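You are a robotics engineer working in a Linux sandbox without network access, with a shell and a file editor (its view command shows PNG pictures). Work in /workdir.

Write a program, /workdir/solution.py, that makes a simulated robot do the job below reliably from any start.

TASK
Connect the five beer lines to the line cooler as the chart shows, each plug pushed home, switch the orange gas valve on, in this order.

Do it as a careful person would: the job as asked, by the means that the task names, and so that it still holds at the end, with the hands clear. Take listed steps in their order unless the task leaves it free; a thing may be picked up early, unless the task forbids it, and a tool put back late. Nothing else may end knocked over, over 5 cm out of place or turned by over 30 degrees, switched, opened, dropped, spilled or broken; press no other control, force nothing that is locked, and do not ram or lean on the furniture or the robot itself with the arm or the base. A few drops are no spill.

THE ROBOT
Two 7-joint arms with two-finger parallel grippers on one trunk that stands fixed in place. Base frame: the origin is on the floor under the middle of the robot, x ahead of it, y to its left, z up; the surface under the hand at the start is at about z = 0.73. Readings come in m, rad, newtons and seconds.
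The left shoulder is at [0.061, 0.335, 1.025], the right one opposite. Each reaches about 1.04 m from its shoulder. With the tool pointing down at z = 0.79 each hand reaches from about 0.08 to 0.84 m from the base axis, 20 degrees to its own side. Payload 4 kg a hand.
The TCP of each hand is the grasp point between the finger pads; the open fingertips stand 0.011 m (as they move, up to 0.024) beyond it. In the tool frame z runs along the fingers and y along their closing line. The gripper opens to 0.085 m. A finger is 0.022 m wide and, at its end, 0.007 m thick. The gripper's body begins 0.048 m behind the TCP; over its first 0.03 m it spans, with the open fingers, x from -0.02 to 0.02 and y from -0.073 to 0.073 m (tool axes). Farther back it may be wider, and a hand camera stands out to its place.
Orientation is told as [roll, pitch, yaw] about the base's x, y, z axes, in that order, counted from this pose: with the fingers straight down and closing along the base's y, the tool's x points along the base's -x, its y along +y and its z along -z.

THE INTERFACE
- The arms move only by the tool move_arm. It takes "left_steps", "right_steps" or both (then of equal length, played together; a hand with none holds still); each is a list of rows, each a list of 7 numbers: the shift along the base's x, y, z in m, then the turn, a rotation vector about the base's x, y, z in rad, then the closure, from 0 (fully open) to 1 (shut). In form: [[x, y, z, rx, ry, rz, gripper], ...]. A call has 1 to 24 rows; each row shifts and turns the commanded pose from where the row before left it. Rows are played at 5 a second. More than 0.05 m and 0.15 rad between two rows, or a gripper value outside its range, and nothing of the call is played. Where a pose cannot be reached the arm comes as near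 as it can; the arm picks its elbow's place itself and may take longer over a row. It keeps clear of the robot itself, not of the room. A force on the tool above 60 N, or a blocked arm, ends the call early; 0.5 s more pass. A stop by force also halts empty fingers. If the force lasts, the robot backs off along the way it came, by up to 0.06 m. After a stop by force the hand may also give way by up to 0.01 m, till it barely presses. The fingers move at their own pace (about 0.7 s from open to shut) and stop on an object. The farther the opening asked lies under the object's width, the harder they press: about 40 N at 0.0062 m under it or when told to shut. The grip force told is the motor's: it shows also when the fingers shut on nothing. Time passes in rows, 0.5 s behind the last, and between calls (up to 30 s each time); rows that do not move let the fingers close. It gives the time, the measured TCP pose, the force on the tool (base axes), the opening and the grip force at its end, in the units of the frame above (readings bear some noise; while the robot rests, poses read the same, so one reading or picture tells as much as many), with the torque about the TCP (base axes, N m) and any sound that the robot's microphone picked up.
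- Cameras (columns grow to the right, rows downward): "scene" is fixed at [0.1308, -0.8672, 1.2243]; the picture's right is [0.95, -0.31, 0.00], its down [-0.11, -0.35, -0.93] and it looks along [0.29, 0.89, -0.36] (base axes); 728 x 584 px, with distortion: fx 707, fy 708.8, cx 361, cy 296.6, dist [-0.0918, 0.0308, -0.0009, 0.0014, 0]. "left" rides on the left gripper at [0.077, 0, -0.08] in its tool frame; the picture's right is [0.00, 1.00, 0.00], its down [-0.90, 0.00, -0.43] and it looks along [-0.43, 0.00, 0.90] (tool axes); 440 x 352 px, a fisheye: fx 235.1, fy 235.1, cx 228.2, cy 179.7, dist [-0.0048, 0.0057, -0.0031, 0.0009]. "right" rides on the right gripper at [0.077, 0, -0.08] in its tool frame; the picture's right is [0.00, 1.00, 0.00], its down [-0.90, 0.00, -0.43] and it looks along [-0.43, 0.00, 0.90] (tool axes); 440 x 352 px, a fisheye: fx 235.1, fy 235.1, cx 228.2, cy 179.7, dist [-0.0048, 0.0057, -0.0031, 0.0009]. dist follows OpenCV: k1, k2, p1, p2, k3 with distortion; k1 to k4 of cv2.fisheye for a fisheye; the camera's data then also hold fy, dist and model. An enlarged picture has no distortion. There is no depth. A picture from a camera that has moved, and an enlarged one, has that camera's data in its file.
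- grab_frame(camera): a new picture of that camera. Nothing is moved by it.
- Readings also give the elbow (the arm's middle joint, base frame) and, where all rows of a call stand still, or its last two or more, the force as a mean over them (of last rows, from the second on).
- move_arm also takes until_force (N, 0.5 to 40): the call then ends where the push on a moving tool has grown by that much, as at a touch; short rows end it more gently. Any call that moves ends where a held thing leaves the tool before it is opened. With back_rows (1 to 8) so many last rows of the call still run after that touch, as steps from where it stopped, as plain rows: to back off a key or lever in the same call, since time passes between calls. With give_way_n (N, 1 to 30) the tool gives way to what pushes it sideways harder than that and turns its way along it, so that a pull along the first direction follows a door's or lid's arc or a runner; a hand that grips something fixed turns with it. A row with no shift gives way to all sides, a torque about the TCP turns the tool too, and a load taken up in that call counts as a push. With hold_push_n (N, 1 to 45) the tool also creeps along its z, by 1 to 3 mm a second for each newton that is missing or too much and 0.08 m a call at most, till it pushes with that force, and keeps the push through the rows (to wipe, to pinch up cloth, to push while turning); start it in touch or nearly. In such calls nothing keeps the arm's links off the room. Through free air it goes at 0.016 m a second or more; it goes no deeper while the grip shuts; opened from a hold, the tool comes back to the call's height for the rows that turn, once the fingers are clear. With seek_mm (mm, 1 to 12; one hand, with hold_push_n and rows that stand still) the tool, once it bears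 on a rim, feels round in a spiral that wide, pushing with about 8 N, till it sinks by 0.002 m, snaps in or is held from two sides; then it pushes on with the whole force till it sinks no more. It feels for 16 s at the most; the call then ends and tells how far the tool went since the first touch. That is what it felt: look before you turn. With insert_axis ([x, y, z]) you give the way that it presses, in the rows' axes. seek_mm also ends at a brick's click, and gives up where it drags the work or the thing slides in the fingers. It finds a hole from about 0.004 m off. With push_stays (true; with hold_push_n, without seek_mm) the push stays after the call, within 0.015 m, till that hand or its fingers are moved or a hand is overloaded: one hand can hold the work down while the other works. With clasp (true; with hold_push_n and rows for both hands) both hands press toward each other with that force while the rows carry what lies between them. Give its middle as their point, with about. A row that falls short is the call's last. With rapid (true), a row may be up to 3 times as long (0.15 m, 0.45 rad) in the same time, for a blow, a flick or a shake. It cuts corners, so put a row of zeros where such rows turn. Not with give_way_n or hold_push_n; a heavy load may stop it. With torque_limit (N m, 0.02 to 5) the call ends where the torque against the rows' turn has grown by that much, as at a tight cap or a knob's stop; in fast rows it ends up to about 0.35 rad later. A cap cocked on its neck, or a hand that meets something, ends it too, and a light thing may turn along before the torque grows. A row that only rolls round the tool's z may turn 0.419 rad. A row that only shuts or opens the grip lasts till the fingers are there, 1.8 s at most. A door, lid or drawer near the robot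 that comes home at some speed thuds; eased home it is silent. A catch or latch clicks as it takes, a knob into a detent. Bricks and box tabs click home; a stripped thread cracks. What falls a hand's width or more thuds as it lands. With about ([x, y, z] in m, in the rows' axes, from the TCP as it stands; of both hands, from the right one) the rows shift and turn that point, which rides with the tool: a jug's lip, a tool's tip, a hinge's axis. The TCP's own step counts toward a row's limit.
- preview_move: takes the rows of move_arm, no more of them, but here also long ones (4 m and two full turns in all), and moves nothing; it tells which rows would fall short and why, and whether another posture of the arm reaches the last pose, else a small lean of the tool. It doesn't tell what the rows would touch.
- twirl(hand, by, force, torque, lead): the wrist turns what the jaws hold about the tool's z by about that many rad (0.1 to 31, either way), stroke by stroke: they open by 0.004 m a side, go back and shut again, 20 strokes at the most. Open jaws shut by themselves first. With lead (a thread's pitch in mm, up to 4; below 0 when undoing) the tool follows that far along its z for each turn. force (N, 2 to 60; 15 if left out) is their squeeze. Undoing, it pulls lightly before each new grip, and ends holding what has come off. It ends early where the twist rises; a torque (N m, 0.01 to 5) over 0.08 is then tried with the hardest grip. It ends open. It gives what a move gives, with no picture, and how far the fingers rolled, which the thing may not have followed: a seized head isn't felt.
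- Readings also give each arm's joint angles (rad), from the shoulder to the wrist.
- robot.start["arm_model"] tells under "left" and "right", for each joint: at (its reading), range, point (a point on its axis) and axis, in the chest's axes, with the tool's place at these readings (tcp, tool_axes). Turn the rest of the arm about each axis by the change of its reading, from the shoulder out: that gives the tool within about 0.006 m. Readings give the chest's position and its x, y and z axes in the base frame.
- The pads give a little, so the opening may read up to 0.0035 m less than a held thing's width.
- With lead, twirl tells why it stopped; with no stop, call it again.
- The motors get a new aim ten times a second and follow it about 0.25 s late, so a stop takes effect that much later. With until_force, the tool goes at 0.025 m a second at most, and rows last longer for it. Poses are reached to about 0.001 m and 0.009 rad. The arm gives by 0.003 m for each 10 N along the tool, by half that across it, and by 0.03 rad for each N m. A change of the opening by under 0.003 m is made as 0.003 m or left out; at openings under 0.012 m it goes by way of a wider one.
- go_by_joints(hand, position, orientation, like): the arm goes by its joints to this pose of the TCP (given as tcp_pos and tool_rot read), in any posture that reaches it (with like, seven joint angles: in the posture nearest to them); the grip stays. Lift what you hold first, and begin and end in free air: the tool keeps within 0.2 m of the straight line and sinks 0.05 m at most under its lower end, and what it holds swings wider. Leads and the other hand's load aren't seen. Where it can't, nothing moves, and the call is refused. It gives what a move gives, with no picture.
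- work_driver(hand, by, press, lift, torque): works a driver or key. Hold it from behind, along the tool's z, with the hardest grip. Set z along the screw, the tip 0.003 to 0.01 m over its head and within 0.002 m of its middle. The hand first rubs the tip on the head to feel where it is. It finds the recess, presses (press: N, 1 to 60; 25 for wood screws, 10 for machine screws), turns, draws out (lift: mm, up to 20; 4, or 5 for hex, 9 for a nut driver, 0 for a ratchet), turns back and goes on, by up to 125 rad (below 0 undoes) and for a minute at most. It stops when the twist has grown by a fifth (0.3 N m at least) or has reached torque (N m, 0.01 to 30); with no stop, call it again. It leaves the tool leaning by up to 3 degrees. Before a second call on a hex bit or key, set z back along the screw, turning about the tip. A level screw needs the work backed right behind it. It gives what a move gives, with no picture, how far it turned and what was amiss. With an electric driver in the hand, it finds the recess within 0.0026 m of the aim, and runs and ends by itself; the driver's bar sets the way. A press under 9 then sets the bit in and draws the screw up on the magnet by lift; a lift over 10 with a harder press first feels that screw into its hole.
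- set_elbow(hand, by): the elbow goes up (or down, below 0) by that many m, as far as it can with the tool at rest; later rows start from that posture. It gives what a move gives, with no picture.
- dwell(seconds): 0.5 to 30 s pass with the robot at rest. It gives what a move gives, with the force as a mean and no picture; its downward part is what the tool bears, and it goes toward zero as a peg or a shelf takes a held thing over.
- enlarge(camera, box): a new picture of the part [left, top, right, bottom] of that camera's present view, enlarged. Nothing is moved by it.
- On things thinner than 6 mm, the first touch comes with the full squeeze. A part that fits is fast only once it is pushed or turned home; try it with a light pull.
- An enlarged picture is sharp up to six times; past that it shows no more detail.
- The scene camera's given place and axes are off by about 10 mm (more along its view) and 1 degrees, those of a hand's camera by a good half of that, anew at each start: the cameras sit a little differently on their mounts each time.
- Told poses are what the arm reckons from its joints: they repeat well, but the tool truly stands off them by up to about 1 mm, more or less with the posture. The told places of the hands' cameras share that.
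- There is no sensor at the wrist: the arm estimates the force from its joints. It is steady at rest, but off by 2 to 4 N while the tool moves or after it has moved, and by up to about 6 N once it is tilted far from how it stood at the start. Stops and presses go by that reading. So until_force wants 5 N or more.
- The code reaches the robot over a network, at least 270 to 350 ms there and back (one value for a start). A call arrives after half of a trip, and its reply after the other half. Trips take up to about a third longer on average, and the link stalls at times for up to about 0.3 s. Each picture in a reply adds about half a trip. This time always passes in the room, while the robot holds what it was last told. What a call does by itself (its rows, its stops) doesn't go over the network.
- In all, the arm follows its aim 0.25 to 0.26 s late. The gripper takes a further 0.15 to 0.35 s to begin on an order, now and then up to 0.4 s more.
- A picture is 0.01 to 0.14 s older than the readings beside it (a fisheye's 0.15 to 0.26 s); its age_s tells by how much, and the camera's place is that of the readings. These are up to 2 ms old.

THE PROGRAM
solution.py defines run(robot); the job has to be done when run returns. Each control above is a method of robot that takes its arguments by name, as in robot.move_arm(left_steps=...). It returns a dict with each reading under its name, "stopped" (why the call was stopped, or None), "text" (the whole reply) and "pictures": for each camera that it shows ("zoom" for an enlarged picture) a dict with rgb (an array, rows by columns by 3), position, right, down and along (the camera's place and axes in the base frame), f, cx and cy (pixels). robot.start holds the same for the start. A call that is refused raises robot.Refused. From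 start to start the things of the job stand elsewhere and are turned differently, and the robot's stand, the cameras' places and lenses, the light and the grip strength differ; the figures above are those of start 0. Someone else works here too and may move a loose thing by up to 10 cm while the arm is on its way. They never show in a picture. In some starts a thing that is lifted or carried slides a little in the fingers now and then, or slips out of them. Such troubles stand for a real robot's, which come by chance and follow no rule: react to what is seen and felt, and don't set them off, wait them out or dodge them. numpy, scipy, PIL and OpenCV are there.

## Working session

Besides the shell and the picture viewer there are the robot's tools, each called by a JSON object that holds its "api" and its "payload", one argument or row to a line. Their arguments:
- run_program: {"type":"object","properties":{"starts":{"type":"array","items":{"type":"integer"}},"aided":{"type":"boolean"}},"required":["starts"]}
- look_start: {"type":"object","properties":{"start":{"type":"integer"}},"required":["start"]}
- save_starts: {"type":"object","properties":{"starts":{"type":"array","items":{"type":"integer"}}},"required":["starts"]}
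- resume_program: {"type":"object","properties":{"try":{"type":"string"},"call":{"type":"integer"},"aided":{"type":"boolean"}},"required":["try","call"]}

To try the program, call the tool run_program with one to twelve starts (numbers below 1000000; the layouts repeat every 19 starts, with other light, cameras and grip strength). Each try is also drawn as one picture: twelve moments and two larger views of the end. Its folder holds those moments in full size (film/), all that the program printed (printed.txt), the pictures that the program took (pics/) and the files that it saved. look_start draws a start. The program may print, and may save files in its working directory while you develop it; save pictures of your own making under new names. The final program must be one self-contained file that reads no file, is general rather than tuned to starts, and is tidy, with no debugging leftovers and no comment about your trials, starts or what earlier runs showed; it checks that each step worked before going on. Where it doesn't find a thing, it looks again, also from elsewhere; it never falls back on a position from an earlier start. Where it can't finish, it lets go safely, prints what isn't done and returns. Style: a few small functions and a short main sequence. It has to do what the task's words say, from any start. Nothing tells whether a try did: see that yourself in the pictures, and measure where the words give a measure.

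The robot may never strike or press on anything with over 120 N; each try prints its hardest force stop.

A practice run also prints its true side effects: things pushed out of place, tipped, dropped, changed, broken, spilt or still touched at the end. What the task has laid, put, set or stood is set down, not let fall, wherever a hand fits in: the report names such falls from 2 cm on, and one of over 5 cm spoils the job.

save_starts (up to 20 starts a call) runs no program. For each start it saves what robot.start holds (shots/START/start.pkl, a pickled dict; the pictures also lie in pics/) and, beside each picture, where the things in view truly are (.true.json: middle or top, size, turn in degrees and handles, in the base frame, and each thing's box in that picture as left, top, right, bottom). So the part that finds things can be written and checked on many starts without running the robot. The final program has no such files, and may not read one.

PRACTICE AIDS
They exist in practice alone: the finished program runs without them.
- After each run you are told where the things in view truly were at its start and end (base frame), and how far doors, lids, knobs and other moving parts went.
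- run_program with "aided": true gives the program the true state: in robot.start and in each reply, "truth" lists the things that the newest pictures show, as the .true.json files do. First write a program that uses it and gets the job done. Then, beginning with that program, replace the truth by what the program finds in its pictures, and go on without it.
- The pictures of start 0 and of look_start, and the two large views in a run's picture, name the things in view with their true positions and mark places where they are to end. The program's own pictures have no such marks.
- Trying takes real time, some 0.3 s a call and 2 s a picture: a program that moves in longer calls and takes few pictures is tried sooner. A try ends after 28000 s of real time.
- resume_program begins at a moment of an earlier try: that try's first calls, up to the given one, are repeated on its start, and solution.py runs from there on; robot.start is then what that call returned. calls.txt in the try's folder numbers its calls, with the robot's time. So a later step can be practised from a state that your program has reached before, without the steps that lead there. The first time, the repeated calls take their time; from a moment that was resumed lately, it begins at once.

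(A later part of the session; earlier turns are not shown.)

```bash
cd /workdir/src; sed -n 1,240p d_moves.py
```

```text
# ---------------------------------------------------------------- holding a plug

Grasp = namedtuple("Grasp", "cost pose")


class Landing(namedtuple("Landing", "cost shift side gap")):
    """A way to a grasp: down at the side, across just over the plug, down beside it, and along it by the shift."""

    def poses(self, grasp):
        down = shifted(grasp, self.shift)
        return shifted(hover(down, 0.0175), self.side), hover(down, 0.0175), down


def hover(pose, height=0.075):
    return shifted(pose, -height * pose.axes[:, 2])


def in_hand(pose, held):
    """Where a plug that is given in tool axes is when the hand has that pose."""
    return Plug(pose.at + pose.axes @ held.at, pose.axes @ held.axis)


def as_held(pose, plug):
    """The plug in tool axes, once the fingers have closed on it in that pose."""
    return Plug((plug.at - pose.at) @ pose.axes * (1, 0, 1), unit(plug.axis @ pose.axes * (1, 0, 1)))


def holding(held, plug, roll):
    """The hand's pose that brings the held plug to the place of that level one."""
    axes = attitude(yaw_of(plug.axis), roll, np.arcsin(held.axis[2]), flipped=held.axis[0] > 0)
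    return Pose(plug.at - axes @ held.at, axes)


def grasp_pose(cell, plug, flipped, roll, lean):
    """The pose that takes the plug as deep as the counter allows; None if the pads would not get round it."""
    axes = attitude(yaw_of(plug.axis), roll, lean + np.arcsin(plug.axis[2]), flipped)
    middle = plug.at + (GRIP_AT + 0.02 * max(lean - 0.35, 0)) * plug.axis
    corner = np.abs(axes[2, :2]) @ (0.011, NARROW_GAP / 2 + 0.007)
    bite = min(0.005, (middle[2] - cell.counter - 0.0005 - corner) / -axes[2, 2])
    return Pose(middle - (FINGERTIP - bite) * axes[:, 2], axes) if bite + 0.0055 * abs(axes[2, 0]) > -0.0005 else None


def feasible(cell, pose, margin=0.003):
    way = [pose, hover(pose, 0.035), hover(pose)]
    return -0.8 < angles_of(pose.axes)[0] < 3.8 and cell.left.reaches(*way) and cell.room(way, WIDE_GAP) > margin


def choose_roll(cell, socket, held):
    """The least roll about the plug with which the arm gets from before the socket to beyond home; or None."""
    for roll in sorted(np.linspace(-0.6, 0.6, 13), key=abs):
        staged, home, beyond = (holding(held, socket.plug(short), roll) for short in (STAGE + 0.004, 0, -0.03))
        if cell.left.reaches(staged, beyond) and cell.room([home], 2 * PLUG_RADIUS) > 0.001:
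            return roll
    return None


def plan_grasp(cell, socket, plug):
    """The best way to take the plug such that it can go into the socket, or None."""
    options = [(abs(roll) + abs(lean - 0.35) + 0.3 * flipped, flipped, roll, lean) for flipped, roll, lean
               in itertools.product((False, True), (0, 0.09, -0.09), (0.28, 0.35, 0.43, 0.55, 0.68))]
    for cost, *stance in sorted(options):
        pose = grasp_pose(cell, plug, *stance)
        if pose and feasible(cell, pose) and choose_roll(cell, socket, as_held(pose, plug)) is not None:
            return Grasp(cost, pose)
    return None


def plan_hold(cell, place):
    """The best way to take hold of a plug or a line just to pull it, or None."""
    options = [(abs(skew) + abs(roll) + 0.5 * abs(lean), skew, flipped, roll, lean) for skew, flipped, roll, lean
               in itertools.product((0, 0.25, -0.25, 0.5, -0.5), (False, True), np.linspace(-0.45, 0.45, 11), (0, 0.2, -0.2))]
    for cost, skew, *stance in sorted(options):
        pose = grasp_pose(cell, Plug(place.at, heading(yaw_of(place.axis) + skew)), *stance)
        if pose and feasible(cell, pose):
            return Grasp(cost, pose)
    return None


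# ---------------------------------------------------------------- taking a plug from the counter

def obstruction(cell, views, colour, plug, pose, neighbours):
    """Places round the plug (along it, aside), and how surely something lies there or hangs over them.

    Over is meant the way that the fingers come.
    """
    along, aside = (part.ravel() for part in np.meshgrid(np.arange(-0.06, 0.05, 0.002), np.arange(-0.054, 0.055, 0.002)))
    floor = plug.at + np.c_[along, aside] @ level_axes(yaw_of(plug.axis)).T[:2]
    heights = np.arange(0.002, 0.056, 0.003)
    points = floor + (cell.counter + heights - plug.at[2])[:, None, None] * pose.axes[:, 2] / pose.axes[2, 2]
    taken = np.max([crowding(views, name, points) * ((name != colour) | (np.abs(aside) > 0.011)) for name in COLOURS], 0)
    boxes = [Box(other.at + 0.005 * other.axis, level_axes(yaw_of(other.axis)), np.array([0.026, 0.006, 0.02]))
             for other in neighbours if np.linalg.norm(other.at - plug.at) > 0.01]
    lying = np.maximum(taken[heights < 0.016].max(0), clearance(floor, boxes) < 0)
    return along, aside, lying, taken[heights > 0.018].max(0)


def landings(cell, views, colour, plug, pose, neighbours):
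    """Ways to bring the fingers down beside the plug, best first."""
    along, aside, lying, hanging = obstruction(cell, views, colour, plug, pose, neighbours)
    ahead, left, _ = level_axes(yaw_of(plug.axis)).T
    gaps = (WIDE_GAP, NARROW_GAP) if abs(pose.axes[2, 1]) < 0.05 else (NARROW_GAP,)
    found = []
    for shift, side in itertools.product((0, -0.012, -0.024, -0.036, 0.012, 0.024, 0.036), (0, 0.03, -0.03)):
        way = Landing(0, shift * ahead, side * left, 0)
        if (shift or side) and not all(feasible(cell, other) for other in way.poses(pose)):
            continue
        beside = np.abs(along - GRIP_AT - shift) < 0.0125
        for gap in gaps:
            cost = (2 * lying[beside & (np.abs(np.abs(aside) - gap / 2 - 0.0035) < 0.004)].mean()
                    + 3 * hanging[beside & (np.abs(aside - side) < gap / 2 + 0.008)].mean()
                    + 2.5 * abs(shift) + 4 * abs(side) + 0.02 * (shift > 0) + 0.02 * (gap == NARROW_GAP))
            found.append(way._replace(cost=cost, gap=gap))
    return sorted(found, key=lambda way: way.cost)


def on_counter(cell, back, side):
    """The place that far in front of the cooler's ports and to their left."""
    return cell.cooler.middle - back * cell.cooler.inward + side * cell.cooler.left - SOCKET_HEIGHT * UP


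def look_down(cell, place, turn=0):
    """Brings the left hand's camera high over the place; turn picks one of several ways to stand."""
    poses = [cell.left.eased(overhead(place, attitude(cell.cooler.yaw + yaw, lean=-0.15), height))
             for height in (0.3, 0.38) for yaw in np.roll((1.3, 2.4, 0.3), turn)]
    cell.travel(cell.left, next((pose for pose in poses if cell.room([pose]) > 0.015), resting(cell.left, -1)))


def failures(cell, plug):
    """How often the hand has come away empty from where the plug lies."""
    return sum(np.linalg.norm(place - plug.at) < 0.012 for place in cell.misses)


def difficulty(cell, socket, view, plug, neighbours):
    """What it would cost to take that plug; of a line's two, the one farther from the sockets should go first."""
    grasp = plan_grasp(cell, socket, plug)
    cost = grasp.cost + landings(cell, [view], socket.colour, plug, grasp.pose, neighbours)[0].cost if grasp else 2
    return cost + 0.4 * failures(cell, plug) + 5 * (plug.at - socket.hole) @ socket.row.inward


def find_plug(cell, socket, turn):
    """Looks down on the counter, first where the line was last seen, for its plug that is easiest to take.

    Gives it, the view and all loose plugs in that.
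    """
    places = [on_counter(cell, back, side)
              for back, side in itertools.product((0.13, 0.04, 0.22), (-0.25, -0.05, 0.15, -0.43, 0.3))]
    if socket.colour in cell.last_seen:
        places.sort(key=lambda place: np.linalg.norm(place - cell.last_seen[socket.colour]))
        places.insert(0, cell.last_seen[socket.colour])
    for place in places:
        look_down(cell, place, turn)
        for target in (place, None):
            view = cell.left.look(target, 0.36)
            plugs = sight_plugs(cell, view)
            neighbours = sum(plugs.values(), [])
            costs = [difficulty(cell, socket, view, plug, neighbours) for plug in plugs[socket.colour]]
            if costs:
                return plugs[socket.colour][np.argmin(costs)], view, neighbours
    raise CannotFinish(f"no loose {socket.colour} plug was found")


def close_in(cell, socket, plug, view):
    """Hovers over the plug and measures it from two views. Gives it, its grasp and those views, or None."""
    hand, colour = cell.left, socket.colour
    for _ in range(3):
        grasp = plan_grasp(cell, socket, plug)
        if not grasp or not cell.travel(hand, hover(grasp.pose)):
            return None
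        views = [view, hand.look(plug.at, 0.15)]
        fitted, misfit = fit_plug(views, colour, plug, level_axes(yaw_of(plug.axis)), (0.003, 0.002, 0.001, 0, 0.03, 0.05))
        print('MISFIT2', round(misfit, 3))
        if misfit < 0.13 and fitted.at[2] > cell.counter + PLUG_RADIUS - 0.002:
            plug = Plug(np.maximum(fitted.at, (-1, -1, cell.counter + PLUG_RADIUS)), fitted.axis)
            grasp = plan_grasp(cell, socket, plug)
            return grasp and (plug, grasp, views)
        seen = spot_plugs(cell, views[1], colour)
        if not seen:
            return (plug, grasp, [view]) if failures(cell, plug) else None
        plug, view = min(seen, key=lambda other: np.linalg.norm(other.at - plug.at)), views[1]
    return None


def seize(cell, pose, landing):
    """Goes that way to the pose and closes. True if it got there."""
    hand, (entry, over, down) = cell.left, landing.poses(pose)
    hand.opening = landing.gap
    cell.travel(hand, hover(entry, 0.04))
    if not hand.move(entry, over, down, guard=7, step=0.004) and np.linalg.norm(hand.pose.at - down.at) > 0.005:
        return False
    if landing.shift.any():
        hand.move(at_height(pose, max(pose.at[2], hand.pose.at[2]) + 0.0005), guard=10)
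    if np.linalg.norm(hand.pose.at - pose.at) > 0.0055:
        return False
    hand.grip(0)
    return True


def holds_plug(hand):
    return 0.012 < hand.gap < 0.0172


def let_go(cell):
    """Opens as wide as there is room for and draws the fingers back."""
    hand = cell.left
    hand.grip(0.04 if cell.room([hand.pose], 0.04) > 0.002 else WIDE_GAP)
    hand.move(hover(hand.aim, 0.05), settle=True)


def choose_pull(cell, socket, view, plug, line, pose):
    """The shift of a hand in that pose that brings the plug to a clear place where it can be taken; or None."""
    colours, others, options = view.others(None), view.others(socket.colour), []
    for reach, bearing in itertools.product((0.06, 0.09, 0.12), np.linspace(-np.pi, np.pi, 16, endpoint=False)):
        way = reach * heading(yaw_of(plug.axis) + bearing)
        patch = grid(plug.at + way, *level_axes(yaw_of(plug.axis)).T[:2], 0.06, 0.05, 0.002)
        foreign = np.min([np.linalg.norm((patch - place.at)[..., :2], axis=-1) for place in [plug, *line]], 0) > 0.01
        lane = grid(pose.at - FINGERTIP * UP + way / 2, *level_axes(yaw_of(way)).T[:2], reach + 0.02, 0.03, 0.002)
        clutter = (view.warp(colours, patch) * foreign).mean() + 0.5 * view.warp(others, lane).mean()
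        back = (cell.cooler.middle - plug.at - way) @ cell.cooler.inward
        if 0.04 < back < 0.22:
            options.append((0.5 * reach + 0.02 * np.cos(bearing) + 0.3 * clutter + max(0.09 - back, 0), way))
    best, most = None, 0
    for _, way in sorted(options, key=lambda option: option[0]):
        if feasible(cell, shifted(pose, way)) and cell.room(between(pose, shifted(pose, way), 0.02)) > 0.001:
            takeable = sum(bool(plan_grasp(cell, socket, Plug(plug.at + k * way, plug.axis))) for k in (0.6, 1))
            if takeable == 2:
                return way
            if takeable + 1 > most:
                best, most = way, takeable + 1
    return best


def pull_clear(cell, socket, plug, neighbours):
    """Pulls a plug that can't be taken where it lies to a better place, by its body or else by its line."""
    hand, colour = cell.left, socket.colour
    look_down(cell, plug.at - 0.08 * plug.axis - 0.03 * cell.cooler.inward)
    view = hand.look(plug.at - 0.1 * plug.axis, 0.44)
    line, options = trace_line(cell, view, colour, plug), []
    for number, place in enumerate([plug, *line[1::2]]):
```

```bash
cd /workdir/src; sed -n 241,460p d_moves.py; cat m_main.py; sed -n 305,335p a_base.py
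```

```text
        if (hold := plan_hold(cell, place)) and (cell.cooler.middle - place.at) @ cell.cooler.inward < 0.25:
            place = Plug(place.at, heading(yaw_of(hold.pose.axes[:, 0] * np.sign(hold.pose.axes[:, 0] @ place.axis))))
            landing = landings(cell, [view], colour, place, hold.pose, neighbours if number else [])[0]
            options.append((hold.cost + landing.cost + 0.05 * number + 0.4 * failures(cell, place), place, hold.pose))
    for _, place, pose in sorted(options, key=lambda option: option[0]):
        if (way := choose_pull(cell, socket, view, plug, line, pose)) is not None:
            print('PULL', place.at, np.round(angles_of(pose.axes), 2), way)
            cell.travel(hand, hover(pose))
            views = [view, hand.look(place.at, 0.15)]
            if seize(cell, pose, landings(cell, views, colour, place, pose, neighbours)[0]) and hand.gap > 0.001:
                hand.move(shifted(pose, 0.004 * UP), shifted(pose, way + 0.004 * UP), guard=8)
                cell.last_seen[colour] = plug.at + hand.pose.at - pose.at
            let_go(cell)
            cell.misses.append(place.at)
            return


def take_plug(cell, socket, attempt):
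    """Takes a loose plug for the socket. Gives it in the tool's axes, or None if the hand is empty again."""
    hand = cell.left
    hand.opening = WIDE_GAP
    if hand.reply["left_joint angles"][5] < 0 and cell.travel(hand, resting(hand, -1)):
        hand.rearrange(hand.pose)
    plug, overview, neighbours = find_plug(cell, socket, attempt // 2)
    if not plan_grasp(cell, socket, plug) or failures(cell, plug) % 3 == 2:
        pull_clear(cell, socket, plug, neighbours)
    elif found := close_in(cell, socket, plug, overview):
        plug, grasp, views = found
        ways = landings(cell, views, socket.colour, plug, grasp.pose, neighbours)
        print('WAYS', [(round(float(w.cost), 2), round(float(w.shift @ plug.axis), 3), round(float(np.cross(plug.axis, w.side)[2]), 3), w.gap) for w in ways[:4]])
        if seize(cell, grasp.pose, ways[failures(cell, plug) % len(ways)]) and holds_plug(hand):
            held = as_held(hand.pose, plug)
            if measure_held(hand.pose, hand.look(plug.at, 0.09), socket.colour, held):
                return held
        let_go(cell)
    cell.misses.append(plug.at)
    return None


# ---------------------------------------------------------------- connecting a plug

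def measure_held(pose, view, colour, held):
    """The held plug as the view shows it; None if it is gone or has slid too far for a safe hold."""
    plug = in_hand(pose, held)
    axes = np.column_stack([plug.axis, pose.axes[:, 1], np.cross(plug.axis, pose.axes[:, 1])])
    fits = [fit_plug([view], colour, Plug(plug.at + slip * plug.axis, plug.axis), axes,
                     (0.003, 0.001, 0.0014, 0, 0.05, 0), 0.005) for slip in (0, 0.008, -0.008)]
    print('MISFIT', [round(f[1], 3) for f in fits])
    seen, misfit = min(fits, key=lambda fit: fit[1] + 2 * np.linalg.norm(fit[0].at - plug.at))
    print('SLID', np.round(1000 * (seen.at - plug.at) @ axes, 1), _err(seen, colour))
    if misfit > 0.15 or abs((seen.at - plug.at) @ plug.axis) > 0.004:
        return None
    return Plug((seen.at - pose.at) @ pose.axes, seen.axis @ pose.axes)


def carry(cell, socket, held, roll):
    """Brings the held plug, low and along the front of the units, before the socket. True on arrival."""
    hand, inward = cell.left, socket.row.inward
    height = cell.counter + CARRY_HEIGHT
    start = in_hand(hand.pose, held).at
    lifted = shifted(hand.aim, (height - start[2]) * UP)
    back = min(0.0, (socket.hole - start) @ inward - LANE) * inward
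    turned = holding(held, Plug(np.r_[(start + back)[:2], height], inward), 0)
    before = holding(held, Plug(np.r_[(socket.hole - LANE * inward)[:2], height], inward), roll)
    staged = holding(held, socket.plug(STAGE), roll)
    return hand.move(lifted, shifted(lifted, back), turned, before, staged, guard=12, settle=True)


def lay_down(cell):
    hand = cell.left
    if hand.gap > 0.008:
        hand.move(shifted(hand.aim, -0.05 * cell.cooler.inward), guard=12)
        hand.move(at_height(hand.aim, cell.counter + 0.027), guard=7)
    let_go(cell)


def see_hole(view, socket):
    """Where the view shows the socket's hole; its surveyed place if it is hidden."""
    spots = dark_spots(view, 2 * HOLE_RADIUS * view.focal[0] / np.linalg.norm(socket.hole - view.origin))
    seen = [point for point in view.on_plane(spots, socket.hole, socket.row.inward)
            if np.linalg.norm(point - socket.hole) < 0.003]
    return seen[0] if seen else socket.hole


def enter(hand, home, inward):
    """Puts the plug's tip into the hole, feeling for it if need be. True if it is in."""
    hand.move(shifted(home, -0.019 * inward), guard=7)
    hand.move(shifted(home, -0.009 * inward), guard=7, step=0.002)
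    if (home.at - hand.pose.at) @ inward > 0.012:
        print('RIM', np.round(1000 * (hand.pose.at - home.at), 1))
        hand.play([hand.aim] * 2, hold_push_n=9, seek_mm=5, insert_axis=inward.tolist())
    return (home.at - hand.pose.at) @ inward < 0.012


def push_home(hand, inward, rest):
    """Pushes harder step by step, giving way sideways, until the plug snaps in; then eases off. True if it did."""
    for _ in range(9):
        force = hand.force - rest
        if "snap" in hand.reply["text"]:
            break
        if not hand.play([shifted(hand.aim, 0.004 * inward + 0.0005 * (force - (force @ inward) * inward))]):
            break
    snapped = "snap" in hand.reply["text"]
    print('PUSHED', hand.force - rest, force, snapped)
    hand.play([hand.pose] * 2)
    return snapped


def plug_in(cell, socket, held):
    """Carries the held plug to the socket, pushes it in and lets go. True if it snapped home."""
    hand, inward = cell.left, socket.row.inward
    roll = choose_roll(cell, socket, held)
    if roll is not None and carry(cell, socket, held, roll):
        view, rest = hand.look(socket.plug(STAGE - 0.008).at, 0.09), hand.force
        held = measure_held(hand.pose, view, socket.colour, held)
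        hole, roll = see_hole(view, socket), held and choose_roll(cell, socket, held)
        print('HOLE', np.round(1000 * (hole - socket.hole), 1), roll)
        if roll is not None and enter(hand, shifted(holding(held, socket.plug(), roll), hole - socket.hole), inward):
            snapped = push_home(hand, inward, rest)
            print('END', np.round(1000 * (in_hand(hand.pose, held).at - socket.plug().at), 1))
            let_go(cell)
            cell.filled.add(socket)
            return snapped
        if roll is not None and not holds_plug(hand):
            cell.filled.add(socket)
    lay_down(cell)
    return False


def seated_plug(view, socket):
    """The plug that the view shows in the socket, be it home or just hanging by its tip; or None."""
    drooping = heading(socket.row.yaw, 0.19)
    guesses = socket.plug(), Plug(socket.hole - (PLUG_FRONT + 0.011) * drooping, drooping)
    fits = [fit_plug([view], socket.colour, guess, level_axes(socket.row.yaw), (0.004, 0.001, 0.0002, 0, turn, turn), 0.005)
            for guess, turn in zip(guesses, (0.01, 0.06))]
    plug, misfit = fits[int(fits[1][1] < fits[0][1] - 0.03)]
    print('HOME', socket.colour, np.round(1000 * (plug.at - socket.plug().at), 1), [round(float(f[1]), 3) for f in fits])
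    return plug if misfit < 0.2 else None


def sight_socket(cell, socket):
    """The plug in the socket, from the first of several sides that shows it; or None."""
    for yaw, lean in ((0, 0.15), (0.7, 0.15), (-0.6, 0.3), (0, 0.6)):
        pose = cell.left.eased(facing(socket.plug().at, attitude(socket.row.yaw + yaw, lean=lean), 0.21))
        if cell.room([pose], cell.left.opening) > 0.005 and cell.travel(cell.left, pose):
            if plug := seated_plug(cell.left.look(socket.plug().at, 0.09), socket):
                return plug
    return None


def shortfall(socket, plug):
    """How far the plug is short of home."""
    return (socket.plug().at - plug.at) @ socket.row.inward if plug else np.inf


def push_again(cell, socket, plug):
    """Takes hold of a plug that sits in its socket and pushes it on, or puts it in anew. True if it snapped home."""
    hand, inward = cell.left, socket.row.inward
    cell.filled.discard(socket)
    held = as_held(grasp_pose(cell, plug, False, 0, 0.35), plug)
    roll, snapped = choose_roll(cell, socket, held), False
    if roll is not None:
        pose = grasp_pose(cell, plug, False, roll, 0.35)
        if seize(cell, pose, Landing(0, np.zeros(3), np.zeros(3), WIDE_GAP)) and holds_plug(hand):
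            if shortfall(socket, plug) > 0.006 and hand.move(shifted(pose, -0.025 * plug.axis), guard=10):
                return plug_in(cell, socket, as_held(pose, plug))
            snapped = push_home(hand, inward, hand.force)
        let_go(cell)
    cell.filled.add(socket)
    return snapped


def connect(cell, socket):
    """Gets a plug of the socket's colour home in it, whatever it holds at first."""
    for attempt in range(12):
        plug = sight_socket(cell, socket) if socket in cell.filled else None
        if not plug:
            cell.filled.discard(socket)
            held = take_plug(cell, socket, attempt)
            if held and plug_in(cell, socket, held):
                return
        elif shortfall(socket, plug) < HOME_WITHIN or push_again(cell, socket, plug):
            return
    raise CannotFinish(f"the {socket.colour} line could not be connected")


def connect_lines(cell, lines):
    """Connects first the lines whose plugs lie where the connected lines will come to hang."""
    for side in (0.15, -0.25):
        look_down(cell, on_counter(cell, 0.14, side))
        sight_plugs(cell, cell.left.look())
    slack, waiting = on_counter(cell, 0.2, -0.24), list(lines)
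    while waiting:
        colour = min(waiting, key=lambda name: np.linalg.norm(cell.last_seen.get(name, slack + 1) - slack))
        waiting.remove(colour)
        for socket in lines[colour]:
            print('=== SOCKET', socket.colour, socket.hole)
            connect(cell, socket)


def check_lines(cell, lines):
    """Looks at every socket, and mends what is amiss, until all ten plugs are seen to be home."""
    sockets = sorted(itertools.chain(*lines.values()), key=lambda socket: -socket.hole[1])
    for _ in range(3):
        amiss = [socket for socket in sockets if shortfall(socket, sight_socket(cell, socket)) > HOME_WITHIN]
        if not amiss:
            return
        for socket in amiss:
            print('=== AMISS', socket.colour, socket.hole)
            connect(cell, socket)
    raise CannotFinish("not every plug stays home")


def run(robot):
    cell = Cell(robot)
    try:
        survey(cell)
        lines = read_chart(cell)
        connect_lines(cell, lines)
        check_lines(cell, lines)
        switch_on(cell)
        print('SUCCESS')
    except CannotFinish as e:
        print('FAILED', e)
    for hand in cell.hands:
        cell.travel(hand, resting(hand, 1))
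                self.aim = self.pose
            if self.reply["stopped"]:
                return False
        return True

    def move(self, *goals, guard=None, step=0.04, settle=False):
        """Goes by way of the goals; with guard, until the force has grown by that much. True on arrival.

        With settle it comes to rest in free air, and later steps count from where it then truly is.
        """
        poses = []
        for start, end in zip((self.aim,) + goals, goals):
            poses += [self.eased(pose) for pose in between(start, end, step)]
        done = self.play(poses + poses[-1:] * (2 * settle), **({"until_force": guard} if guard else {}))
        if settle:
            self.aim = self.pose
        return done and np.linalg.norm(self.pose.at - goals[-1].at) < 0.006

    def rearrange(self, pose):
        """Goes to a pose in free air and takes up a posture with the elbow up and out."""
        turn = Rotation.from_matrix(pose.axes @ FINGERS_DOWN).as_euler("xyz")
        try:
            self.reply = self.robot.go_by_joints(hand=self.name, position=pose.at.tolist(), orientation=turn.tolist(),
                                                 like=list(ELBOW_OUT))
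            self.aim = self.pose
        except self.robot.Refused:
            self.move(pose)

    def grip(self, opening):
        self.opening = opening
        self.play([self.aim] * 3)
```

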